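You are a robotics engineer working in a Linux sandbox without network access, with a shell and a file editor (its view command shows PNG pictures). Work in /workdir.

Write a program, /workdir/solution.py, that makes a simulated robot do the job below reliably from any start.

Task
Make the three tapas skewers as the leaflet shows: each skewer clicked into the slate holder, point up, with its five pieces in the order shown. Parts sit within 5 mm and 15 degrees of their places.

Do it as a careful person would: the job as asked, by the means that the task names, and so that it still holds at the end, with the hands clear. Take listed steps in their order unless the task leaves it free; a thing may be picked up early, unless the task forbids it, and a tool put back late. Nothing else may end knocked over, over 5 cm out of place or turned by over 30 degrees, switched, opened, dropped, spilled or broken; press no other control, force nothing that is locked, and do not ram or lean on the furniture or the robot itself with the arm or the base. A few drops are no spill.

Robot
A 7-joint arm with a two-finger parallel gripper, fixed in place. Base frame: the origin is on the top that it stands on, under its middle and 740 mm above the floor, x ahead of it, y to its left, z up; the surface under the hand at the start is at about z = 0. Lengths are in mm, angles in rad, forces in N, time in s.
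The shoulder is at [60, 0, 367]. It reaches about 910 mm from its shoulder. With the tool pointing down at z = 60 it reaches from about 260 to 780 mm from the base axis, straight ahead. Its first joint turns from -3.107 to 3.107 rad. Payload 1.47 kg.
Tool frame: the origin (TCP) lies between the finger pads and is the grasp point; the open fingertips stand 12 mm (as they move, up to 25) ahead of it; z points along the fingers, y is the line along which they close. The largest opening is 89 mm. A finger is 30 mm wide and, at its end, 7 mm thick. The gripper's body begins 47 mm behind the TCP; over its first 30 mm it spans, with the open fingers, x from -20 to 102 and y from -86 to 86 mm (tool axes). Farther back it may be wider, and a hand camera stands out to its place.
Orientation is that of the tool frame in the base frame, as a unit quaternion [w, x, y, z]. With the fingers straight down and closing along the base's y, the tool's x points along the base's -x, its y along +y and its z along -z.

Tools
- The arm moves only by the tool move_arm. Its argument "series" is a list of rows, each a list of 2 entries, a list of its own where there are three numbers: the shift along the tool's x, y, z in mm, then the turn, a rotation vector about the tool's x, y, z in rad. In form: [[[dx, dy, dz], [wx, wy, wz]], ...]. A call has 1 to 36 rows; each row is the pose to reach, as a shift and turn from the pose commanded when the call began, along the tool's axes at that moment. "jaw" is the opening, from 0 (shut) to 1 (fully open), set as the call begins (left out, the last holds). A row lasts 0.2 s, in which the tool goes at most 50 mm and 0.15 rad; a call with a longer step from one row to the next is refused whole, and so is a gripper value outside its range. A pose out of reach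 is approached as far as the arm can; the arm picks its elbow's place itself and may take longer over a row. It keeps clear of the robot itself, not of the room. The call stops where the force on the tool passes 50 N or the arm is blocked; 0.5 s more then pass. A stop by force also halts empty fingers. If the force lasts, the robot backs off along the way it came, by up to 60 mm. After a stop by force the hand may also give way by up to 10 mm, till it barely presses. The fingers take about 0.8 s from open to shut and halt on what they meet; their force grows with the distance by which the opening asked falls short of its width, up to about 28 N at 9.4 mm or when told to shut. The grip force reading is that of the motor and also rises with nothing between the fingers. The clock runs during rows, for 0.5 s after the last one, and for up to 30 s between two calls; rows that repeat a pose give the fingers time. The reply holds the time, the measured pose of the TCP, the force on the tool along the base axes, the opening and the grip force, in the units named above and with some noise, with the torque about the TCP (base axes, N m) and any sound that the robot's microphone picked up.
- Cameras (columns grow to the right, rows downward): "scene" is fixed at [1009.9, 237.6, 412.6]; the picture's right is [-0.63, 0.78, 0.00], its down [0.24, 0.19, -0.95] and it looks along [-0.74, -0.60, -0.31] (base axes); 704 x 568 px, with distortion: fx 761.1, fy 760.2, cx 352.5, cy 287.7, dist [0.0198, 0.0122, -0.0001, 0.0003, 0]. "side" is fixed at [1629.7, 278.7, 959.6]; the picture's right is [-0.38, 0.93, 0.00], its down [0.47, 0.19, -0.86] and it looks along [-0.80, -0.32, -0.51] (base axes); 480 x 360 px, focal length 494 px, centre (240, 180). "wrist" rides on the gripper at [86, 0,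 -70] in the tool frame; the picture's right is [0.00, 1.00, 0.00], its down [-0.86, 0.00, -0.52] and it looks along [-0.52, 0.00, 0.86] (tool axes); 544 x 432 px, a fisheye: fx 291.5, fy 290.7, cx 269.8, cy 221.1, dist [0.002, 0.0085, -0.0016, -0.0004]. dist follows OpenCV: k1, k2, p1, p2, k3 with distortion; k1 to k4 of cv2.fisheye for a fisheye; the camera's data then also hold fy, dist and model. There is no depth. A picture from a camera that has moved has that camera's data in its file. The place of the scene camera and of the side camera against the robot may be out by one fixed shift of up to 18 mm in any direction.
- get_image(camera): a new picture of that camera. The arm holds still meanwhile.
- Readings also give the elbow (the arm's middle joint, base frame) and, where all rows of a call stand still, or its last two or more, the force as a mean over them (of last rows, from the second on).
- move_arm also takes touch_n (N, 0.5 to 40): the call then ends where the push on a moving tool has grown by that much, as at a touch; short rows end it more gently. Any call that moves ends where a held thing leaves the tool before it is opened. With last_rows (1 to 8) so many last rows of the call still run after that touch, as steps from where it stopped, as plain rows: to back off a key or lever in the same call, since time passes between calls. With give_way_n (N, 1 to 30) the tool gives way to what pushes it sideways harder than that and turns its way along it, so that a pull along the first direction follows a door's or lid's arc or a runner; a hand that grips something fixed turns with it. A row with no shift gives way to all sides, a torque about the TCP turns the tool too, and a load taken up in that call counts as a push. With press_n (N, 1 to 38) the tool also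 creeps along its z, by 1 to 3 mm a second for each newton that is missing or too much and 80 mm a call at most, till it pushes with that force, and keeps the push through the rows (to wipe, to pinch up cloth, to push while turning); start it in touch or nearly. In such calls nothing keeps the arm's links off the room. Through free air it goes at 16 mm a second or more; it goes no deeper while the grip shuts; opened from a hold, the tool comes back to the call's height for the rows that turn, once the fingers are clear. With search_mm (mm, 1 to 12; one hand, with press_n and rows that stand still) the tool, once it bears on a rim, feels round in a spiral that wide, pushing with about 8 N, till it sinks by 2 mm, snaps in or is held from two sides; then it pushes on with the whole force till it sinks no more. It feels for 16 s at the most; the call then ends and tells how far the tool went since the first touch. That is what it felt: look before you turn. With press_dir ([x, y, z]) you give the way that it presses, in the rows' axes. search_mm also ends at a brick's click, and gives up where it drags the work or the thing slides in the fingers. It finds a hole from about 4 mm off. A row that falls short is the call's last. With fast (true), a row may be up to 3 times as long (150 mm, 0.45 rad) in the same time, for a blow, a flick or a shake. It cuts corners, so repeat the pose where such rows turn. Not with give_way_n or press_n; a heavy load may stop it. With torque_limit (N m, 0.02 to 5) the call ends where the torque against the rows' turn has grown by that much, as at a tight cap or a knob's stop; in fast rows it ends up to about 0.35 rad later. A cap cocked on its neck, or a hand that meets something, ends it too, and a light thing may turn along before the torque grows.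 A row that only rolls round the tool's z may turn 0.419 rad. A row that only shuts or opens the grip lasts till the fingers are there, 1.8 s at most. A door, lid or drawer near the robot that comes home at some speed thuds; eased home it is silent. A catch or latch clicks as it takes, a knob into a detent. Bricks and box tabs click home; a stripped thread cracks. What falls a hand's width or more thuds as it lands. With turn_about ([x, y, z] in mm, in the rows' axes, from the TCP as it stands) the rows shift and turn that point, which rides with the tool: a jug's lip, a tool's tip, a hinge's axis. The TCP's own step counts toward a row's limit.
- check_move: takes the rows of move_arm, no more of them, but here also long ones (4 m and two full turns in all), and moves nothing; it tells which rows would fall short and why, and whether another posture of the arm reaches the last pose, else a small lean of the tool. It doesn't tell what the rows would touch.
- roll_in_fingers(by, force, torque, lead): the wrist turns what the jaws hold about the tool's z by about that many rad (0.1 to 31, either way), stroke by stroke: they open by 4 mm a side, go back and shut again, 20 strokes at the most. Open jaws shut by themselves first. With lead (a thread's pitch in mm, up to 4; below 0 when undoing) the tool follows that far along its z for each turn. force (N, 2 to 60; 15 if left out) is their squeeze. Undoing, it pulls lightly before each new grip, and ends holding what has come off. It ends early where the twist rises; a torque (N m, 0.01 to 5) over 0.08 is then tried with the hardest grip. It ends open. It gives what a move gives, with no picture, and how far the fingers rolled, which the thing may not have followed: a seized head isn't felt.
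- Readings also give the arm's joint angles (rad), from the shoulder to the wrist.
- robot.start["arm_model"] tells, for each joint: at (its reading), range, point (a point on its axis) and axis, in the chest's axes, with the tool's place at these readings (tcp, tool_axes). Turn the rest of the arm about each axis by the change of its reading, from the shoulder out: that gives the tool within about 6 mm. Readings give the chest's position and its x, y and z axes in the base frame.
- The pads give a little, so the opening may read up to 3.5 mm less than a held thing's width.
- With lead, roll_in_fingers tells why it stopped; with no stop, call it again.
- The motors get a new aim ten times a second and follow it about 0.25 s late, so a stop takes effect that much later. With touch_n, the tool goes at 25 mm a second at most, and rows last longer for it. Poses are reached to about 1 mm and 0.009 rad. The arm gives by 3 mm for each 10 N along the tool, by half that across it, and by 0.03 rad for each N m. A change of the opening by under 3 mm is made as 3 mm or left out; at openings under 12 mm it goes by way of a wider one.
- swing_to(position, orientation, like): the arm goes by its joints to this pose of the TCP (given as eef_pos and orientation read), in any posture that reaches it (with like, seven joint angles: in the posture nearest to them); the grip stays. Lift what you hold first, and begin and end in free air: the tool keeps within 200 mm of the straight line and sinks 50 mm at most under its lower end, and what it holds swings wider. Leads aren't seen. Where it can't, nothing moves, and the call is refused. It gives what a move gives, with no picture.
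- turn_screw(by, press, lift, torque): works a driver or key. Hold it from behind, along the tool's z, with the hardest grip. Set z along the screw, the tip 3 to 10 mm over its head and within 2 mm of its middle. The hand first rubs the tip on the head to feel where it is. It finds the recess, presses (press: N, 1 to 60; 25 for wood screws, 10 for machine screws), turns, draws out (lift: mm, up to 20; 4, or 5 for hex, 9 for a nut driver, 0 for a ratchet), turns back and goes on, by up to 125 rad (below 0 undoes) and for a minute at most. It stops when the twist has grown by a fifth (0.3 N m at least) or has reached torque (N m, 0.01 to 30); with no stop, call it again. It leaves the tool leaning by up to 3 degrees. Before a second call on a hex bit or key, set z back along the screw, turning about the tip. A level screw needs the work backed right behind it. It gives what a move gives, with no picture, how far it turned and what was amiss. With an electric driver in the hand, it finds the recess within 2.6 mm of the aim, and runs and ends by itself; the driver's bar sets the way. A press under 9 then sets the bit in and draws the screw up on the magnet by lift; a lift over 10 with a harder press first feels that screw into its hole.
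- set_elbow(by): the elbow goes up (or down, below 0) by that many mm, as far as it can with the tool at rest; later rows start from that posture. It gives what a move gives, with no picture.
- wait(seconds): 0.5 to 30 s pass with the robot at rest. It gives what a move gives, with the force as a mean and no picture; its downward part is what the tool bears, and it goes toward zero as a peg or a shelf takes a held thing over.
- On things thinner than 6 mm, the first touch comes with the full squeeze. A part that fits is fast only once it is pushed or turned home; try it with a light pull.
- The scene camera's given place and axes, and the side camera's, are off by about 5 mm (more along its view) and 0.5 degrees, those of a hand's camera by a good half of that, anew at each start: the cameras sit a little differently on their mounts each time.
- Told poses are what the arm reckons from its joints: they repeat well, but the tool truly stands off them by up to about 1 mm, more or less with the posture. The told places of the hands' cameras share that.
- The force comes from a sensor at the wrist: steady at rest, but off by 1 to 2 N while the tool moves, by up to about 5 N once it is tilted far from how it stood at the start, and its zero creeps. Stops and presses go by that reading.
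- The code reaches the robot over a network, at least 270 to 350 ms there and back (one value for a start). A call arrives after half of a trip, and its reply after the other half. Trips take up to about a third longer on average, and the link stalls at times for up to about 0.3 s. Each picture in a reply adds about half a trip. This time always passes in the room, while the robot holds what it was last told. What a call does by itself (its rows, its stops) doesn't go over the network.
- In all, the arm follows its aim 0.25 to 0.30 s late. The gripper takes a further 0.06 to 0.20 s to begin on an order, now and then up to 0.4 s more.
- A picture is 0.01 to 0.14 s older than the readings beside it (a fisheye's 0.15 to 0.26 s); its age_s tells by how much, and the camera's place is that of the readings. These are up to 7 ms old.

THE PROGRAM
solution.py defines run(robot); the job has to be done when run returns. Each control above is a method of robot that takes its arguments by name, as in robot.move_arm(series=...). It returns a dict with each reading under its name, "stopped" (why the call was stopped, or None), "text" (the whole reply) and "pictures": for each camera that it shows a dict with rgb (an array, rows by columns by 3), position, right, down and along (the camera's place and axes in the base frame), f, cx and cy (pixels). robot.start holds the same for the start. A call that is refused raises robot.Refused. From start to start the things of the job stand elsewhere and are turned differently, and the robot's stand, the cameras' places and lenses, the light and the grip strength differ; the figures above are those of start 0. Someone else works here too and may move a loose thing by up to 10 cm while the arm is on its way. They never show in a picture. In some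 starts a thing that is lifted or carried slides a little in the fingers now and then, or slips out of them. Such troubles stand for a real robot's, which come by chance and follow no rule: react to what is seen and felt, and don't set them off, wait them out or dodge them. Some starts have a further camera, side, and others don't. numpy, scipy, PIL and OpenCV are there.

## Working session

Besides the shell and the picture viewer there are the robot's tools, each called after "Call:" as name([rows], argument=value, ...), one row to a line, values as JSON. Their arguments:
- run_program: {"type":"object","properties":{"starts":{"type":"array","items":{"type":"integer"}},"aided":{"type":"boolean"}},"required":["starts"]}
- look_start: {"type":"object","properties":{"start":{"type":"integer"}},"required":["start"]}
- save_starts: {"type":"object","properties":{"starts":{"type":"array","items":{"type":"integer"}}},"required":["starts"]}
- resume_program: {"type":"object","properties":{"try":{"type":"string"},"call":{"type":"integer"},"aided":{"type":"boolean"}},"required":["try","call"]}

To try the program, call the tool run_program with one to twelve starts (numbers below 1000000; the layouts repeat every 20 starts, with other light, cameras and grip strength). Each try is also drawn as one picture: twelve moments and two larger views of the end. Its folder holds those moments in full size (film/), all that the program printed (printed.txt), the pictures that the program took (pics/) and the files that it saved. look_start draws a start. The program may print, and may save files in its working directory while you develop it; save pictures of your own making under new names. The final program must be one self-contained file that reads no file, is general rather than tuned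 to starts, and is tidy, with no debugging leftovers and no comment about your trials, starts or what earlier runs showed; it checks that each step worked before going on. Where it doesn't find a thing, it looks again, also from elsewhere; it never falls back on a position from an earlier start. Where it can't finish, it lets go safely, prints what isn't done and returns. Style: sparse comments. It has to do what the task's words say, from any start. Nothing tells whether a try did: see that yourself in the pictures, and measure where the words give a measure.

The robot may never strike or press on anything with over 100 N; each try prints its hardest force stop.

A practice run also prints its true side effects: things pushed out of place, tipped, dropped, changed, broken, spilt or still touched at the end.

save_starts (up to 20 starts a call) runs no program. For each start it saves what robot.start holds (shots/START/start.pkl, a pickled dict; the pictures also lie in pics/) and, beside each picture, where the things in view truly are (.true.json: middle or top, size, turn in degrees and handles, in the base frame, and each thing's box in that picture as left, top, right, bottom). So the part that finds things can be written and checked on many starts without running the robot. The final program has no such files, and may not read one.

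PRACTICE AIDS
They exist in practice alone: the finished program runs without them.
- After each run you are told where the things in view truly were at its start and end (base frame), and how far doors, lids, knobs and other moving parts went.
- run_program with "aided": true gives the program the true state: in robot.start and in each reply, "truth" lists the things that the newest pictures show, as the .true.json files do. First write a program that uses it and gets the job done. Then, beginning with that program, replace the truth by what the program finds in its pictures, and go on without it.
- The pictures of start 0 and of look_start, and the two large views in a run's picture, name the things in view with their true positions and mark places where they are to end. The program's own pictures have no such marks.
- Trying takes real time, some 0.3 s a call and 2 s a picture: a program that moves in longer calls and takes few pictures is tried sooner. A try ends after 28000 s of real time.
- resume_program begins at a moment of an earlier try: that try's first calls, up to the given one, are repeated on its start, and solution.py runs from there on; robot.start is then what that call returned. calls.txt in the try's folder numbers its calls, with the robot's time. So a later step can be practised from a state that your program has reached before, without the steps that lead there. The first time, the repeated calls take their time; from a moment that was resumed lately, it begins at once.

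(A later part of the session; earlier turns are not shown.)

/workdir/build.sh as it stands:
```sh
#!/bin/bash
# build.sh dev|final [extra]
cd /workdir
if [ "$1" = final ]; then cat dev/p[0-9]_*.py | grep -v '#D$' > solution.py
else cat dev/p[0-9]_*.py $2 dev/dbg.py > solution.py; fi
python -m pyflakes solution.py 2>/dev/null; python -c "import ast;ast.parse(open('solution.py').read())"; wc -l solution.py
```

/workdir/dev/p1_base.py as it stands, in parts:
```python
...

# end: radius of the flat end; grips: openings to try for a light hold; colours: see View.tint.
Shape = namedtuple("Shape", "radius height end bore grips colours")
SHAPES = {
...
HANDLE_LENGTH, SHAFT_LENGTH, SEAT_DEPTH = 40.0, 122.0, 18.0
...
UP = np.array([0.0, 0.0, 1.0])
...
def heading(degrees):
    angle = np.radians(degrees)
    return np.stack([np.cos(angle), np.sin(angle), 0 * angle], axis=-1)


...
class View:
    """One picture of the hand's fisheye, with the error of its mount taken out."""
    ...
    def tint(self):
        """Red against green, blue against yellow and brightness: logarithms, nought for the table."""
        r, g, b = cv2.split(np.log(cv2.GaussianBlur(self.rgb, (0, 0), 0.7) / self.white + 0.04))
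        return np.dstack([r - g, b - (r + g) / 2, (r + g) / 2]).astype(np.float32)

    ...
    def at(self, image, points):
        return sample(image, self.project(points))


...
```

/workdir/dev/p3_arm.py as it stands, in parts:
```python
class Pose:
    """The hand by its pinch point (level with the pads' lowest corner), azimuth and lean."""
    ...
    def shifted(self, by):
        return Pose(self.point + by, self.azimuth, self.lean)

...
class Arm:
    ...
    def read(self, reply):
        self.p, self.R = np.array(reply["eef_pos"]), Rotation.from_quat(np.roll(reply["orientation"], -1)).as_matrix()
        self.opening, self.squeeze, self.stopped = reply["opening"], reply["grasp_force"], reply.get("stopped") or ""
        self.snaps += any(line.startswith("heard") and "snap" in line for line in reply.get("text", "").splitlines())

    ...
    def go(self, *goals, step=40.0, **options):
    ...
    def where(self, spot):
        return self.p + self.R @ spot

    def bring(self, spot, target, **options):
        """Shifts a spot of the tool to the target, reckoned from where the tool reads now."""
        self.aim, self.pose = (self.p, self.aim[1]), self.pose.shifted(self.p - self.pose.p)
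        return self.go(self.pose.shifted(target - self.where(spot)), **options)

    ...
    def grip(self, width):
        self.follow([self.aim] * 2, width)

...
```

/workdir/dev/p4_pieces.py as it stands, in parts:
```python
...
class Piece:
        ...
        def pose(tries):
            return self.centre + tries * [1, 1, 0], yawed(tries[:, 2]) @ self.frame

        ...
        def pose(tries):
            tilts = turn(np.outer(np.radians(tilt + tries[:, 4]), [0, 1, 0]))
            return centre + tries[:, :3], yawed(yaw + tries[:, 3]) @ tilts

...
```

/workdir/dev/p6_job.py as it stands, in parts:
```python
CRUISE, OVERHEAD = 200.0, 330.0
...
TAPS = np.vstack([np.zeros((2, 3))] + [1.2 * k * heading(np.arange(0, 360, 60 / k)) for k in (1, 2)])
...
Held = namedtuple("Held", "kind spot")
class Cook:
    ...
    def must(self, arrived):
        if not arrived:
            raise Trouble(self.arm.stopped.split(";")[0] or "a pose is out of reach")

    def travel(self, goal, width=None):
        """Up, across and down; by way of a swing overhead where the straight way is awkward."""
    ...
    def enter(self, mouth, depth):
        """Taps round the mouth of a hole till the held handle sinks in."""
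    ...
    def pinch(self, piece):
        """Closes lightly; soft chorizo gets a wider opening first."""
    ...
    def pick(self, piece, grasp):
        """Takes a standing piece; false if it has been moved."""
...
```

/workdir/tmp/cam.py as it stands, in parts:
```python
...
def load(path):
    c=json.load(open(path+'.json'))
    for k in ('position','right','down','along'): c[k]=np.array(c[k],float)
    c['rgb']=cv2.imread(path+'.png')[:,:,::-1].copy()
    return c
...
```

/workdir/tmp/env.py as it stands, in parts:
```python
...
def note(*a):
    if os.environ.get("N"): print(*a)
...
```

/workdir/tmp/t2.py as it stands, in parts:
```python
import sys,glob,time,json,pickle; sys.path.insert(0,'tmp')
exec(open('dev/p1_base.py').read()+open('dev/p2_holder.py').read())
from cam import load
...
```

```bash
cd /workdir && cat dev/p6_job.py dev/dbg.py
```

```text
CRUISE, OVERHEAD = 200.0, 330.0
# x, y and z against the holder's top, swivel and lean.
OUTLOOKS = [(0, -40, 260, 0, 5), (-240, -30, 250, -50, 20), (-130, -20, 230, -40, 38), (0, 0, 185, 0, 38),
            (60, 20, 200, -80, 20), (280, 0, 190, -70, 15), (200, -40, 200, -30, 38)]
TAPS = np.vstack([np.zeros((2, 3))] + [1.2 * k * heading(np.arange(0, 360, 60 / k)) for k in (1, 2)])
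Grasp = namedtuple("Grasp", "pose opening lift merit")
Held = namedtuple("Held", "kind spot")


class Cook:
    def __init__(self, robot):
        self.arm, self.world, self.held = Arm(robot), World(), None
        self.mishaps = Trouble, robot.Refused

    # Looking

    def find_holder(self):
        arm = self.arm
        arm.rise(OVERHEAD + 25)
        arm.grip(FULL_OPENING)
        start = arm.facing(arm.p)
        for facing in start + np.array([0, -40, 40, -80, 80, -120, 120]):
            tag("search", facing)  #D
            pose = Pose(arm.model.foot + 420 * heading(facing) + OVERHEAD * UP, facing + 120, 10)
            if abs(facing) < 135 and arm.swing(pose):
                dots = find_dots(arm.look())
                if dots is not None:
                    return Holder.from_dots(dots)
        raise Trouble("the holder is not found")

    def outlook(self, holder, x, y, z, swivel, lean):
        point = holder.place(x, y, z)
        return Pose(point, self.arm.unwound(point, holder.yaw + 90 + swivel), lean)

    def survey(self):
        arm, holder, views = self.arm, self.find_holder(), []
        for place in OUTLOOKS:
            tag("survey", place[:2])  #D
            self.must(arm.go(self.outlook(holder, *place)) or not arm.stopped)
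            views.append(arm.look())
        arm.mount, holder = calibrate(views, holder)
        table = holder.top + lattice((-90, 65, -32), (90, 100, -32), 8) @ yawed(holder.yaw).T
        seen = [view.at(view.rgb, table)[view.at(view.free, table) > 0.99] for view in views]
        arm.white = np.median(np.vstack(seen), axis=0)
        for view in views:
            view.remount(arm.mount)
            view.white = arm.white
        note("cal", arm.mount * [1e3, 1e3, 1e3, 1, 1, 1], holder.top, round(holder.yaw, 2), arm.white)  #D
        self.world.survey(views, holder)
        note("world", len(self.world.skewers), [(p.kind, p.centre.round().tolist()) for p in self.world.pieces])  #D

    def drift(self, view):
        """How far the holder shows off its known place from this posture."""
        seen = [(dot, dot_place(view, dot)) for dot in self.world.holder.dots()]
        shifts = [place - dot for dot, place in seen if place is not None]
        note("drift", np.round(shifts, 1).tolist())  #D
        if len(shifts) < 2 or np.linalg.norm(shifts, axis=1).max() > 3:
            raise Trouble("the holder is not where it was")
        return np.mean(shifts, axis=0)

    # Moving

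    def must(self, arrived):
        if not arrived:
            raise Trouble(self.arm.stopped.split(";")[0] or "a pose is out of reach")

    def travel(self, goal, width=None):
        """Up, across and down; by way of a swing overhead where the straight way is awkward."""
        arm, cloud = self.arm, self.world.obstacles()
        lowest = CRUISE + HANDLE_LENGTH * bool(self.held and self.held.kind == "handle")
        for z in np.arange(lowest, OVERHEAD, 30.0) if arm.pose else ():
            up, over = arm.pose.at(max(z, arm.pose.point[2])), goal.at(max(z, goal.point[2]))
            across = [up] + up.toward(over, 20)
            if clearance(across, max(arm.opening, width or 0), cloud) > 10 and arm.ease(*across[::4]) > 0.02:
                if width is not None and arm.pose.point[2] < CRUISE - 15:
                    self.must(arm.go(up))
                if arm.go(up, over, goal, width=width):
                    return
                self.must(not arm.stopped)
                break
        note("swinging")  #D
        self.must(arm.rise(OVERHEAD + 25) or not arm.stopped)
        self.must(arm.swing(goal.at(OVERHEAD)))
        self.must(arm.go(goal, width=width))

    @staticmethod
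    def room(pose, opening, cloud):
        return clearance([pose.shifted(h * UP) for h in (0, 10, 22, 36, 55, 80, 105, 135, 165, 200)], opening, cloud)

    def best_grasp(self, foot, width, azimuths, leans, lifts, cloud, slacks=(16, 8)):
        """The roomiest way down to a thing on this foot that the arm can do with ease."""
        arm, options = self.arm, []
        cloud = cloud[apart(cloud[:, :3], foot) < 420]
        for azimuth, lean, lift, slack in itertools.product(azimuths, leans, lifts, slacks):
            pose = Pose(foot + lift * UP, arm.unwound(foot, azimuth), lean)
            gap = self.room(pose, width + slack, cloud)
            if gap > 4 and (gap := min(gap, clearance([pose], width, cloud))) > 4:
                swivel = abs(pose.azimuth - arm.unwound(foot, self.world.holder.yaw + 90))
                cost = (0.02 * swivel + 3 * (pose.azimuth < arm.facing(foot)) + 0.5 * (lift - lifts[0])
                        + 0.3 * (slacks[0] - slack) + 0.05 * abs(lean - LEAN))
                options.append(Grasp(pose, width + slack, lift, min(gap, 14) - cost))
        best, eases = None, {}
        for grasp in sorted(options, key=lambda grasp: -grasp.merit):
            if best and grasp.merit < best.merit:
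                break
            key = grasp.pose.azimuth, grasp.pose.lean
            if key not in eases:
                eases[key] = arm.ease(grasp.pose, grasp.pose.at(CRUISE))
            merit = grasp.merit - 30 * max(0.35 - eases[key], 0)
            if eases[key] > 0.03 and (not best or merit > best.merit):
                best = grasp._replace(merit=merit)
        return best

    def release(self):
        self.arm.grip(2 * SHAPES[self.held.kind].radius + 12)
        self.held = None

    # Skewers

    def handle_on(self, view, foot):
        """The foot of the skewer that stands near this one, or None."""
        handle = Piece("handle", foot + UP * HANDLE_LENGTH / 2).standing([view], 1.0)
        note("handle", handle.centre - foot, np.round([handle.outline, handle.mouth, handle.off_colour], 2).tolist())  #D
        seen = handle.outline > 0.35 and handle.off_colour < 3 and apart(handle.centre, foot) < 4
        return handle.centre - UP * HANDLE_LENGTH / 2 if seen else None

    def take_skewer(self):
        """Pinches the shaft just over the handle."""
        arm, world = self.arm, self.world
        plans = [(self.best_grasp(foot + UP * (world.table + HANDLE_LENGTH), 3, range(0, 360, 10), [LEAN], [1.5],
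                                  world.obstacles(but=foot), slacks=(22,)), foot) for foot in world.skewers]
        plans = [plan for plan in plans if plan[0]]
        if not plans:
            raise Trouble("no skewer stands within reach")
        grasp, known = max(plans, key=lambda plan: plan[0].merit)
        note("skewer grasp", grasp.pose.point, grasp.pose.azimuth, grasp.merit)  #D
        self.travel(grasp.pose.shifted(55 * UP), grasp.opening)
        foot = self.handle_on(arm.look(), known + UP * world.table)
        if foot is None:
            raise Trouble("the skewer is not where it was seen")
        pose = grasp.pose.shifted((foot - known) * [1, 1, 0])
        self.must(arm.go(pose.shifted(10 * UP)))
        self.must(arm.go(pose, step=4, touch_n=3))
        self.held = Held("handle", arm.spot(foot))
        world.skewers = [other for other in world.skewers if other is not known]
        arm.grip(0)
        self.must(arm.go(pose.shifted(25 * UP), step=10))

    def enter(self, mouth, depth):
        """Taps round the mouth of a hole till the held handle sinks in."""
        arm, spot = self.arm, self.held.spot
        self.must(arm.bring(spot, mouth + 9 * UP))
        for tap in TAPS:
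            self.must(arm.bring(spot, mouth + tap + 3 * UP))
            arm.bring(spot, mouth + tap - depth * UP, step=2.5, touch_n=5)
            note("tap", arm.where(spot) - mouth)  #D
            if not self.holds("handle"):
                raise Trouble("the skewer has slipped")
            if arm.where(spot)[2] < mouth[2] - 7:
                return
        raise Trouble("the skewer does not enter the hole")

    def set_skewer(self, index):
        arm, world = self.arm, self.world
        tag("skewer", index)  #D
        if not self.holds("handle"):
            self.take_skewer()
        hole = world.holder.hole(index)
        above = Pose(hole + UP * (HANDLE_LENGTH + 25), arm.unwound(hole, world.holder.yaw + 90))
        self.travel(above)
        if not self.holds("handle"):
            raise Trouble("the skewer has slipped")
        snaps = arm.snaps
        self.enter(hole + self.drift(arm.look()), SEAT_DEPTH + 3)
        for force in (14, 24, 32, 38, 38):
            if arm.snaps == snaps:
                arm.press(force, 5)
                note("pressed", arm.pose.point - hole)  #D
        arm.press(2, 4)
        if arm.snaps == snaps:
            raise Trouble("the skewer does not click in")
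        self.release()
        world.stacks[index] = []
        self.must(arm.go(above.shifted(20 * UP)))
        tag("seated", index)  #D
        if self.handle_on(arm.look(), hole - UP * SEAT_DEPTH) is None:
            del world.stacks[index]
            raise Trouble("the skewer does not stand in its hole")

    # Pieces

    def plan(self, piece, leans):
        shape = piece.shape
        highest = shape.height - 7 if shape.end > 0.9 * shape.radius else shape.height / 2 - 4
        azimuths = bearing(piece.frame[:, 0]) + np.arange(0, 360, 90) if piece.kind == "cheese" else range(0, 360, 10)
        return self.best_grasp(piece.centre - UP * shape.height / 2, 2 * shape.radius, azimuths, leans,
                               [2.5, highest], self.world.obstacles(but=piece.centre))

    def choose(self, kind):
        """The handiest piece of a kind, and how to take it."""
        pieces = [piece for piece in self.world.pieces if piece.kind == kind]
        for leans in ([LEAN], [25, 12, 0, -15]):
            plans = [(self.plan(piece, leans), piece) for piece in pieces if piece.upright]
            plans = [plan for plan in plans if plan[0]]
            if plans:
                return max(plans, key=lambda plan: plan[0].merit)
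        raise Trouble(f"no {kind} is found within reach")

    def confirm(self, piece, view):
        """The piece as a close picture shows it, or None if it is gone."""
        seen = Piece(piece.kind, piece.centre, piece.frame).standing([view], 1.5)
        note("seen", seen.centre, np.round([seen.merit, seen.outline, seen.mouth, seen.off_colour], 2).tolist())  #D
        return seen if seen.outline > 0.27 and seen.off_colour < 3 and apart(seen.centre, piece.centre) < 4 else None

    def pinch(self, piece):
        """Closes lightly; soft chorizo gets a wider opening first."""
        arm = self.arm
        self.held = Held(piece.kind, arm.spot(piece.centre))
        for width in piece.shape.grips:
            if len(piece.shape.grips) > 1:
                arm.grip(2 * piece.shape.radius + 3)
            arm.grip(width)
            if arm.squeeze < 0.6:
                arm.grip(width)
            if arm.squeeze > 0.6:
                break

    def pick(self, piece, grasp):
        """Takes a standing piece; false if it has been moved."""
        arm, world = self.arm, self.world
        note("grasp", piece.centre, round(grasp.pose.azimuth), grasp.pose.lean, grasp.opening, grasp.lift, round(grasp.merit, 1))  #D
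        tag("look", piece.kind)  #D
        self.travel(grasp.pose.shifted(45 * UP), grasp.opening)
        view = arm.look()
        world.observe(view)
        seen = self.confirm(piece, view)
        if seen:
            twist = wrap(bearing(seen.frame[:, 0]) - grasp.pose.azimuth, 90) * (piece.kind == "cheese")
            pose = Pose(grasp.pose.point + (seen.centre - piece.centre), grasp.pose.azimuth + twist, grasp.pose.lean)
            if self.room(pose, grasp.opening, world.obstacles(but=piece.centre)) < 1:
                return False
            self.must(arm.go(pose.shifted(30 * UP)))
            self.must(arm.go(pose, step=5, touch_n=3))
            tag("between", piece.kind)  #D
            seen = self.confirm(seen, arm.look())
        world.pieces = [other for other in world.pieces if apart(other.centre, piece.centre) > 5]
        if seen:
            self.pinch(seen)
            if self.holds(piece.kind):
                return True
        self.must(arm.go(grasp.pose.shifted(90 * UP), width=grasp.opening))
        tag("again", piece.kind)  #D
        world.observe(arm.look())
        return False

    def fetch(self, kind):
        """Ends with a piece of the kind in the leaning hand."""
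        for _ in range(6):
            grasp, piece = self.choose(kind)
            if self.pick(piece, grasp):
                if grasp.pose.lean == LEAN:
                    return
                self.set_down(grasp.pose.lean)
        raise Trouble(f"no {kind} could be taken")

    def free_spot(self, kind, lean):
        """A way down to a clear spot from which the leaning hand can take the piece again."""
        world, cloud = self.world, self.world.obstacles()
        spots = world.holder.top + lattice((-380, -120, 0), (380, 135, 0), 25) @ yawed(world.holder.yaw).T
        for spot in spots[np.argsort(apart(spots, world.holder.place(0, 80)))]:
            if (apart(cloud[:, :3], spot) - cloud[:, 3]).min() > 32:
                spot[2] = world.surface(spot)
                ways = [self.best_grasp(spot, 2 * SHAPES[kind].radius, range(0, 360, 20), [angle], [2.5], cloud, (16,))
                        for angle in (lean, LEAN)]
                if all(way and way.merit > 3 for way in ways):
                    return spot, ways[0].pose
        raise Trouble("there is no free spot to set a piece down")

    def set_down(self, lean):
        """Stands the held piece on a clear spot with the hand at this lean."""
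        arm, (kind, spot) = self.arm, self.held
        foot, pose = self.free_spot(kind, lean)
        centre = foot + UP * SHAPES[kind].height / 2
        tag("aside", kind)  #D
        self.travel(pose.shifted(25 * UP))
        arm.bring(spot, centre, step=2, touch_n=2)
        self.release()
        self.world.pieces.append(Piece(kind, centre, yawed(pose.azimuth)))

    def in_hand(self, view):
        """The held piece as the picture shows it."""
        kind, centre, axes = self.held.kind, self.arm.where(self.held.spot), yawed(self.arm.pose.azimuth)
        squashed = axes * [1, np.clip(self.arm.opening / 2 / SHAPES[kind].radius, 0.8, 1), 1]

        def place(tries):
            return centre + tries * [1, 1, 0] @ axes.T, np.repeat(squashed[None], len(tries), axis=0)

        piece = Piece(kind, centre, axes).fitted([view], place, [2.5, 0.5, 0.0], 100, 6)
        note("in hand", (piece.centre - centre) @ axes, np.round([piece.merit, piece.outline, piece.mouth, piece.off_colour], 2).tolist())  #D
        return piece

    def holds(self, kind):
        """Whether the fingers feel such a thing; one too soft to be felt is looked for."""
        arm = self.arm
        if not self.held or self.held.kind != kind:
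            return False
        if kind == "handle":
            held = arm.opening > 1.5
        else:
            held = arm.squeeze > 0.6 or self.in_hand(arm.look()).off_colour < 3.5
        if not held:
            self.held = None
        return held

    def tops(self, view, index, kind):
        """Whether the picture shows such a piece on what the skewer already bears."""
        centre = self.world.stack_top(index) + UP * SHAPES[kind].height / 2
        top = Piece(kind, centre, yawed(self.world.holder.yaw)).standing([view], 1.0)
        note("on skewer", top.centre - centre, round(bearing(top.frame[:, 0])), np.round([top.merit, top.outline, top.mouth, top.off_colour], 2).tolist())  #D
        return top.outline > 0.33 and top.off_colour < 2.3 and apart(top.centre, centre) < 4.5

    def thread(self, index, kind):
        arm, world, half = self.arm, self.world, UP * SHAPES[kind].height / 2
        if not self.holds(kind):
            self.fetch(kind)
        tag("hover", kind, index)  #D
        point = world.point_of(index)
        hover = Pose(point + 18 * UP, arm.unwound(point, world.holder.yaw + 90))
        self.travel(hover)
        if not self.holds(kind):
            raise Trouble(f"the {kind} has slipped")
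        view = arm.look()
        drift, spot = self.drift(view), (self.in_hand(view).centre - arm.p) @ arm.R
        self.must(arm.bring(spot, point + drift + half + 5 * UP))
        arm.bring(spot, world.stack_top(index) + drift + half + 2 * UP, step=5, touch_n=2.5)
        note("down", arm.where(spot) - half - world.stack_top(index))  #D
        if arm.where(spot)[2] > point[2] - half[2]:
            raise Trouble(f"the {kind} does not pass the point")
        self.release()
        self.must(arm.go(arm.pose.at(CRUISE - 10)))
        tag("check", kind, index)  #D
        if not self.tops(arm.look(), index, kind):
            raise Trouble(f"the {kind} is not seen on the skewer")
        world.stacks[index].append(kind)

    # The job

    def let_go(self):
        """Puts away what the hand holds."""
        arm, world = self.arm, self.world
        if not self.held or not self.holds(self.held.kind):
            return
        if self.held.kind != "handle":
            return self.set_down(LEAN)
        foot = min((socket for socket in world.sockets if all(apart(socket, other) > 9 for other in world.skewers)),
                   key=lambda socket: apart(socket, world.holder.top))
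        grasp = self.best_grasp(foot + UP * HANDLE_LENGTH, 3, range(0, 360, 10), [LEAN], [1.5], world.obstacles(but=foot), (22,))
        self.must(grasp)
        self.travel(grasp.pose.shifted(40 * UP))
        self.enter(foot + UP * (world.table + SOCKET_TOP - TRAY_FLOOR), SOCKET_TOP - TRAY_FLOOR)
        self.release()

    def insist(self, step, *arguments):
        """Tries a step till it works, after every other mishap with an empty hand and a new survey."""
        for attempt in range(7):
            try:
                if attempt and attempt % 2 == 0:
                    self.let_go()
                    self.survey()
                return step(*arguments)
            except self.mishaps as mishap:
                print("Mishap:", mishap)
                note("MISHAP", mishap)  #D
                reason = mishap
        raise Trouble(reason)

    def work(self):
        self.insist(self.survey)
        for index in range(len(RECIPES)):
            self.insist(self.set_skewer, index)
        for layer in zip(*RECIPES.values()):
            for index, kind in enumerate(layer):
                self.insist(self.thread, index, kind)
        self.travel(self.outlook(self.world.holder, *OUTLOOKS[0]))


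def run(robot):
    cook = Cook(robot)
    try:
        cook.work()
    except Trouble as trouble:
        print("Not done:", trouble)


import pickle as _pickle, time as _time
np.set_printoptions(precision=1, suppress=True, linewidth=200)
_LOG = open("log.txt", "w")
_META, _TAG, _TRUTH = [], [""], {}
_STD = ('time_s', 'eef_pos', 'orientation', 'wrist_force', 'wrist_torque', 'opening', 'grasp_force', 'joint angles',
        'elbow', 'chest position', 'chest axes', "joints allow a turn about the tool's z of")


def note(*a):
    print(*a, file=_LOG)
    _LOG.flush()


def tag(*a):
    _TAG[0] = " ".join(str(x) for x in a)
    note("##", _TAG[0])


class _Spy:
    def __init__(self, robot):
        self._r, self.start, self.n, self.last = robot, robot.start, 0, robot.start

    def __getattr__(self, name):
        def call(**kw):
            try:
                r = getattr(self._r, name)(**kw)
            except self._r.Refused as e:
                note("REFUSED", name, e)
                raise
            self.n += 1
            if name == "get_image":
                _META.append(dict(tag=_TAG[0], cam=kw["camera"], truth=r.get("truth"), p=self.last["eef_pos"],
                                  quat=self.last["orientation"], opening=self.last["opening"], n=self.n))
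                _pickle.dump(_META, open("meta.pkl", "wb"))
                if r.get("truth") is not None:
                    _TRUTH["now"] = r["truth"]
                note(self.n, "pic", len(_META) - 1, kw["camera"])
            elif name == "check_move":
                note(self.n, "check", {k: v for k, v in r.items() if k in ("text", "stopped")}, list(r))
            else:
                self.last = r
                extra = [l for l in r["text"].split("\n") if l.split(":")[0] not in _STD]
                note(self.n, name[:5], len(kw.get("series", [])), {k: np.round(v, 2).tolist() for k, v in kw.items() if k not in ("series", "like", "orientation", "position")} or "",
                     "t", r["time_s"], "p", r["eef_pos"], "F", r["wrist_force"], "o", r["opening"], r["grasp_force"],
                     "q", np.array(r["joint angles"]), r["stopped"] or "", extra or "")
            return r
        return getattr(self._r, name) if name == "Refused" else call


_run = run


def run(robot):
    _run(_Spy(robot))
```

```bash
cd /workdir && ls; ls shots | head -50 | tr '\n' ' '; ls tmp; python - <<'E'
import json,glob
f=sorted(glob.glob('shots/3/pics/*scene*.true.json'))
t=json.load(open(f[0]))
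t=t if isinstance(t,list) else t.get('things',t)
for x in t: print({k:v for k,v in x.items() if k!='box'})
E
cat tmp/env.py; cat tmp/t3.py; cat tmp/t8.py; cat tmp/mo.py; cat dev/e9.py
```

```text
build.sh
dev
pics
runs
shots
solution.py
start0
tmp
0 1 10 11 12 13 14 15 16 17 18 19 2 3 4 5 6 7 8 9 a.png
a.py
b.png
cal.py
cam.py
dev_v1
env.py
g.py
h.py
h2.py
h3.py
k.py
lay.py
leaf006.png
leaf008.png
leaf010.png
leaf013.png
leaf015.png
leaf017.png
leaf020.png
leaf022.png
leaf025.png
m0.png
m1.png
m2.png
m3.png
m4.png
mo.py
mont.py
rect.py
rect2.py
t1.py
t2.py
t3.py
t4.py
t5.py
t6.py
t7.py
t8.py
{'name': 'slate skewer holder', 'centre': [325.0, -330.0, 16.0], 'size': [220.0, 90.0, 32.0], 'yaw': 180.0, 'tilt': 0, 'foot_top_z': [0.0, 32.0]}
{'name': 'gherkin chunk', 'centre': [147.0, -370.0, 12.0], 'size': [25.0, 25.0, 16.0], 'yaw': 112.0, 'tilt': 0, 'foot_top_z': [4.0, 20.0]}
{'name': 'pearl onion', 'centre': [521.0, -222.0, 14.0], 'size': [24.0, 24.0, 20.0], 'yaw': 180.0, 'tilt': 0, 'foot_top_z': [4.0, 24.0]}
{'name': 'cherry tomato', 'centre': [112.0, -441.0, 16.0], 'size': [27.0, 27.0, 24.0], 'yaw': -43.0, 'tilt': 0, 'foot_top_z': [4.0, 28.0]}
{'name': 'black olive', 'centre': [523.0, -285.0, 15.0], 'size': [21.0, 21.0, 22.0], 'yaw': 180.0, 'tilt': 0, 'foot_top_z': [4.0, 26.0]}
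{'name': 'green olive', 'centre': [429.0, -458.0, 13.0], 'size': [23.0, 23.0, 26.0], 'yaw': -2.0, 'tilt': 0, 'foot_top_z': [0.0, 26.0]}
{'name': 'chorizo slice', 'centre': [127.0, -295.0, 10.0], 'size': [31.0, 31.0, 12.0], 'yaw': 180.0, 'tilt': 0, 'foot_top_z': [4.0, 16.0]}
{'name': 'cheese cube', 'centre': [121.0, -230.0, 12.0], 'size': [20.0, 20.0, 16.0], 'yaw': 180.0, 'tilt': 0, 'foot_top_z': [4.0, 20.0]}
{'name': 'green olive', 'centre': [595.0, -350.0, 17.0], 'size': [23.0, 23.0, 26.0], 'yaw': -163.0, 'tilt': 0, 'foot_top_z': [4.0, 30.0]}
{'name': 'cheese cube', 'centre': [53.0, -230.0, 12.0], 'size': [20.0, 20.0, 16.0], 'yaw': -163.0, 'tilt': 0, 'foot_top_z': [4.0, 20.0]}
{'name': 'cherry tomato', 'centre': [60.0, -430.0, 16.0], 'size': [27.0, 27.0, 24.0], 'yaw': -163.0, 'tilt': 0, 'foot_top_z': [4.0, 28.0]}
{'name': 'chorizo slice', 'centre': [59.0, -295.0, 10.0], 'size': [31.0, 31.0, 12.0], 'yaw': -163.0, 'tilt': 0, 'foot_top_z': [4.0, 16.0]}
{'name': 'pearl onion', 'centre': [589.0, -222.0, 14.0], 'size': [24.0, 24.0, 20.0], 'yaw': -163.0, 'tilt': 0, 'foot_top_z': [4.0, 24.0]}
{'name': 'gherkin chunk', 'centre': [61.0, -365.0, 12.0], 'size': [25.0, 25.0, 16.0], 'yaw': -163.0, 'tilt': 0, 'foot_top_z': [4.0, 20.0]}
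{'name': 'green olive', 'centre': [659.0, -350.0, 17.0], 'size': [23.0, 23.0, 26.0], 'yaw': -146.0, 'tilt': 0, 'foot_top_z': [4.0, 30.0]}
{'name': 'black olive', 'centre': [597.0, -285.0, 15.0], 'size': [21.0, 21.0, 22.0], 'yaw': -163.0, 'tilt': 0, 'foot_top_z': [4.0, 26.0]}
import sys,glob,time,json,pickle,os; sys.path.insert(0,'/workdir/tmp')
for _f in sorted(glob.glob('/workdir/dev/p[0-9]_*.py')): exec(compile(open(_f).read(),_f,'exec'))
from cam import load
def note(*a):
    if os.environ.get("N"): print(*a)
def tag(*a): pass
np.set_printoptions(precision=2,suppress=True,linewidth=200)
def quatR(q): return Rotation.from_quat(np.roll(q,-1)).as_matrix()
def runviews(run,mount=np.zeros(6),only=None):
    M=pickle.load(open(f'/workdir/runs/{run}/meta.pkl','rb'))
    fs=sorted(f for f in glob.glob(f'/workdir/runs/{run}/pics/*.png') if not os.path.basename(f).startswith('000'))
    fs=fs[len(fs)-len(M):]
    out=[]
    for i,(f,m) in enumerate(zip(fs,M)):
        if m['cam']!='wrist' or (only and not only(i,m)): continue
        v=View(load(f[:-4]),np.array(m['p']),quatR(m['quat']),m['opening'],mount); v.tag=m['tag']; v.truth=m['truth']; v.i=i; v.run=run; out.append(v)
    return out
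def startview(s):
    d=pickle.load(open(f'/workdir/shots/{s}/start.pkl','rb'))
    v=View(d['pictures']['wrist'],np.array(d['eef_pos']),quatR(d['orientation']),d['opening'],np.zeros(6))
    v.truth=json.load(open(f'/workdir/shots/{s}/pics/000_wrist.true.json'))['things']; return v
exec(open('tmp/env.py').read())
KN={'gherkin chunk':'gherkin','pearl onion':'onion','cherry tomato':'tomato','black olive':'black olive','green olive':'green olive','chorizo slice':'chorizo','cheese cube':'cheese'}
def prep(run):
    V=runviews(run)
    for v in V:
        d=find_dots(v)
        if d is not None: break
    m,h=calibrate(V[:12],Holder.from_dots(d))
    g=np.array([h.place(x,y,-32) for x in range(-90,91,10) for y in (70,80,90,100)])
    c=np.concatenate([v.at(v.rgb,g)[v.at(v.free,g)>0.99] for v in V[:12]]); w=np.median(c,0)
    for v in V: v.remount(m); v.white=w
    return V,h
def draw(im,v,p,col=(0,255,255),S=1):
    o=v.project(silhouettes(p.kind,p.centre[None],p.frame[None],v.eye)[0])
    cv2.polylines(im,[((o+0.5)*S*16-8).astype(np.int32)],False,col,1,cv2.LINE_AA,4)
if __name__=='__main__':
    for run in sys.argv[1:]:
        V,h=prep(run); R={}
        t0=time.time(); n=0
        for v in V:
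            for t in v.truth:
                if t['name'] not in KN: continue
                P=np.array(t['centre'])
                if v.at(v.free,P+CIRCLE*18).min()<1 or (v.eye[2]-P[2])<0.75*np.linalg.norm(v.eye-P): continue
                p=Piece(KN[t['name']],P+[1.5,-1.5,h.top[2]-32]).standing([v]); n+=1
                R.setdefault(p.kind,[]).append([*(p.centre-P)[:2],p.outline,p.mouth,p.off_colour,*np.median(p.tints(v),0),wrap(bearing(p.frame[:,0])-t['yaw'],90)*(p.kind=='cheese')])
        print(run,h.top,(time.time()-t0)/n)
        for k,r in R.items(): r=np.array(r); print(f'{k:12}',len(r),r.mean(0),r.std(0))
        v=V[-5]; im=v.rgb[:,:,::-1]*(0.5+0.5*v.free[...,None]); cv2.imwrite('tmp/a.png',im)
exec(open('tmp/t3.py').read().split("if __name__")[0])
def prep2(run):
    V=runviews(run); S=[v for v in V if v.tag.startswith('survey')]
    for v in V:
        d=find_dots(v)
        if d is not None: break
    m,h=calibrate(S,Holder.from_dots(d))
    g=np.array([h.place(x,y,-32) for x in range(-90,91,10) for y in (70,80,90,100)])
    c=np.concatenate([v.at(v.rgb,g)[v.at(v.free,g)>0.99] for v in S]); w=np.median(c,0)
    for v in V: v.remount(m); v.white=w
    return V,h
def crop(v,p,S=4,r=36,gain=1.5):
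    im=cv2.resize(np.clip(v.rgb[:,:,::-1]*gain,0,255).astype(np.uint8),None,fx=S,fy=S,interpolation=cv2.INTER_CUBIC); draw(im,v,p,S=S)
    a=p.frame[:,2]*np.sign(p.frame[:,2]@(v.eye-p.centre))
    o=v.project(p.centre+a*p.shape.height/2+CIRCLE@p.frame.T*p.shape.bore); cv2.polylines(im,[((o+0.5)*S*16-8).astype(np.int32)],False,(0,255,255),1,cv2.LINE_AA,4)
    c=(v.project(p.centre)*S).astype(int); im=cv2.copyMakeBorder(im,r*S,r*S,r*S,r*S,0)
    return im[c[1]:c[1]+2*r*S,c[0]:c[0]+2*r*S]
def sheet(ims,cols):
    while len(ims)%cols: ims.append(ims[0]*0)
    cv2.imwrite('tmp/a.png',np.vstack([np.hstack(ims[i:i+cols]) for i in range(0,len(ims),cols)]))
if __name__=='__main__':
    V,h=prep2(sys.argv[1]); G={}
    for v in V:
        if v.tag.startswith('examine'): G.setdefault(v.tag,[]).append(v)
    ims=[]
    for tg,vs in G.items():
        w=tg.split(); kind=' '.join(w[1:-3]); c=np.array(w[-3:],float); t=min(vs[0].truth,key=lambda t:np.linalg.norm(t['centre']-c))
        t0=time.time(); p=Piece(kind,c+[1.5,-1.5,0]).resting(vs, 4 if c[2]-SHAPES[kind].radius>1.5 else 0)
        a=p.frame[:,2]*np.sign(p.frame[2,2])
        print(kind,p.centre-c,'tilt',round(np.degrees(np.arccos(a[2]))),t['tilt'],'dir',round(bearing(a)),t['yaw'],np.round([p.merit,p.outline,p.mouth,p.off_colour],2),round(time.time()-t0,1))
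        ims+=[crop(v,p,3) for v in vs[:3]]
    sheet(ims,9)
import sys,glob,cv2,numpy as np
# mo.py run cols scale idx...
run,cols,sc=sys.argv[1],int(sys.argv[2]),float(sys.argv[3])
fs=sorted(f for f in glob.glob(f'runs/{run}/pics/*.png') if not f.split('/')[-1].startswith('000'))
idx=[int(a) for a in sys.argv[4:]] or range(len(fs))
ims=[]
for i in idx:
    im=cv2.resize(cv2.imread(fs[i]),(int(544*sc),int(432*sc)),interpolation=cv2.INTER_AREA); cv2.putText(im,str(i),(4,16),0,0.6,(0,255,255),2); ims.append(im)
while len(ims)%cols: ims.append(ims[0]*0)
cv2.imwrite('tmp/a.png',np.vstack([np.hstack(ims[i:i+cols]) for i in range(0,len(ims),cols)]))


KN = {'gherkin chunk': 'gherkin', 'pearl onion': 'onion', 'cherry tomato': 'tomato', 'black olive': 'black olive', 'green olive': 'green olive', 'chorizo slice': 'chorizo', 'cheese cube': 'cheese'}


def run(robot):
    cook = Cook(robot)
    arm, world = cook.arm, cook.world
    cook.survey()
    rng = np.random.default_rng(int(arm.white[0]))
    cook.take_skewer()
    cook.travel(Pose(world.holder.place(200, 40, 200), arm.unwound(world.holder.top, 90), 45))
    cook.release()
    spots = [(-330, 100), (330, 100), (-100, 110), (100, 110), (0, 90), (-190, -90), (0, 30), (200, -20), (-300, -80), (60, -90)]
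    for kind, (x, y) in zip(["green olive", "black olive", "onion", "tomato", "gherkin", "cheese", "chorizo", "black olive", "onion", "tomato"], spots):
        try:
            known = [p for p in world.pieces if getattr(p, "old", 0)]
            cook.fetch(kind)
            cook.travel(Pose(world.holder.place(x, y, 165), arm.unwound(world.holder.place(x, y), 70), rng.uniform(5, 30)))
            cook.release()
        except Trouble as t:
            print(kind, t)
            cook.held = None
    robot.wait(seconds=2)
    for place in OUTLOOKS:
        tag("again", place[:2])
        cook.travel(cook.outlook(world.holder, *place), 89)
        arm.look()
    for t in list(_TRUTH["now"]):
        if t["name"] in KN and t["tilt"] > 5:
            print(t)
            c = np.array(t["centre"])
            for az in (0, 90, 180):
                pose = Pose(c * [1, 1, 0] + 50 * UP, arm.unwound(c, arm.facing(c) + az - 30), 0)
                if cook.room(pose, 60, world.obstacles()) > 5:
                    tag("examine", KN[t["name"]], *c)
                    cook.travel(pose, 60)
                    arm.look()
```

```bash
cd /workdir && cp -r dev tmp/dev_v2 && python - <<'E'
import re
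p='dev/p1_base.py'; s=open(p).read()
s=s.replace('''# end: radius of the flat end; grips: openings to try for a light hold; colours: see View.tint.
Shape = namedtuple("Shape", "radius height end bore grips colours")''','''# end and bore: radii of the flat end and of the hole; colours: see View.tint.
Shape = namedtuple("Shape", "radius height end bore colours")''')
s=re.sub(r'(Shape\([\d., ]+?), \[[\d., ]+\], \[\(',r'\1, [(',s)
open(p,'w').write(s)
p='dev/p6_job.py'; s=open(p).read()
old=s[s.index('    def pinch(self, piece):'):s.index('    def pick(self, piece, grasp):')]
s=s.replace(old,'''    def pinch(self, piece):
        """Closes a little farther each time till the piece is felt; chorizo bears the least."""
        arm, width = self.arm, 2 * piece.shape.radius
        bites, enough = ((1.5, 3.1), 0.6) if piece.kind == "chorizo" else ((1.8, 3.2, 4.6), 2.5)
        self.held = Held(piece.kind, arm.spot(piece.centre))
        for bite in bites:
            arm.grip(width + 3)
            arm.grip(width - bite)
            first = arm.squeeze
            arm.grip(width - bite)
            if max(first * (piece.kind == "chorizo"), arm.squeeze) > enough:
                break

''')
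old=s[s.index('    def enter(self, mouth, depth):'):s.index('        for tap in TAPS:')]
s=s.replace(old,'''    def enter(self, mouth, depth):
        """Feels on the rim how far the skewer has slid, then taps round the mouth till it sinks in."""
        arm, spot = self.arm, self.held.spot
        rim = mouth + 7 * heading(arm.pose.azimuth + 90)
        self.must(arm.bring(spot, rim + 40 * UP))
        arm.bring(spot, rim - 5 * UP, step=2.5, touch_n=3)
        note("rim", arm.where(spot) - rim)  #D
        spot = spot - arm.R[2] * max(arm.where(spot)[2] - rim[2], 0)
        self.must(arm.bring(spot, rim + 4 * UP))
''')
s=s.replace('''above = Pose(hole + UP * (HANDLE_LENGTH + 25),''','''above = Pose(hole + UP * (HANDLE_LENGTH + 45),''')
s=s.replace('''self.must(arm.go(above.shifted(20 * UP)))''','''self.must(arm.go(above))''')
s=s.replace('''self.travel(grasp.pose.shifted(40 * UP))
        self.enter''','''self.travel(grasp.pose.shifted(60 * UP))
        self.enter''')
s=s.replace('''lowest = CRUISE + HANDLE_LENGTH * bool''','''lowest = CRUISE + 60 * bool''')
s=s.replace('''hover = Pose(point + 18 * UP,''','''hover = Pose(point + 25 * UP,''')
s=s.replace('''self.must(arm.bring(spot, point + drift + half + 5 * UP))''','''self.must(arm.bring(spot, point + drift + half + 18 * UP))''')
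s=s.replace("CRUISE, OVERHEAD = 200.0, 330.0","CRUISE, OVERHEAD = 205.0, 330.0")
s=s.replace("self.must(arm.go(arm.pose.at(CRUISE - 10)))","self.must(arm.go(arm.pose.at(CRUISE - 15)))")
open(p,'w').write(s)
E
grep -n "Shape(" dev/p1_base.py | head -3; ./build.sh dev
```

```text
24:    "green olive": Shape(11.0, 26.0, 5.5, 3.8, [(-0.11, -0.66, -0.52)]),
25:    "black olive": Shape(10.0, 22.0, 5.0, 3.8, [(-0.09, 0.22, -1.7), (-0.1, 0.25, -1.1)]),
26:    "onion": Shape(11.8, 20.0, 6.3, 3.8, [(-0.01, 0.03, 0.05)]),
1245 solution.py
```

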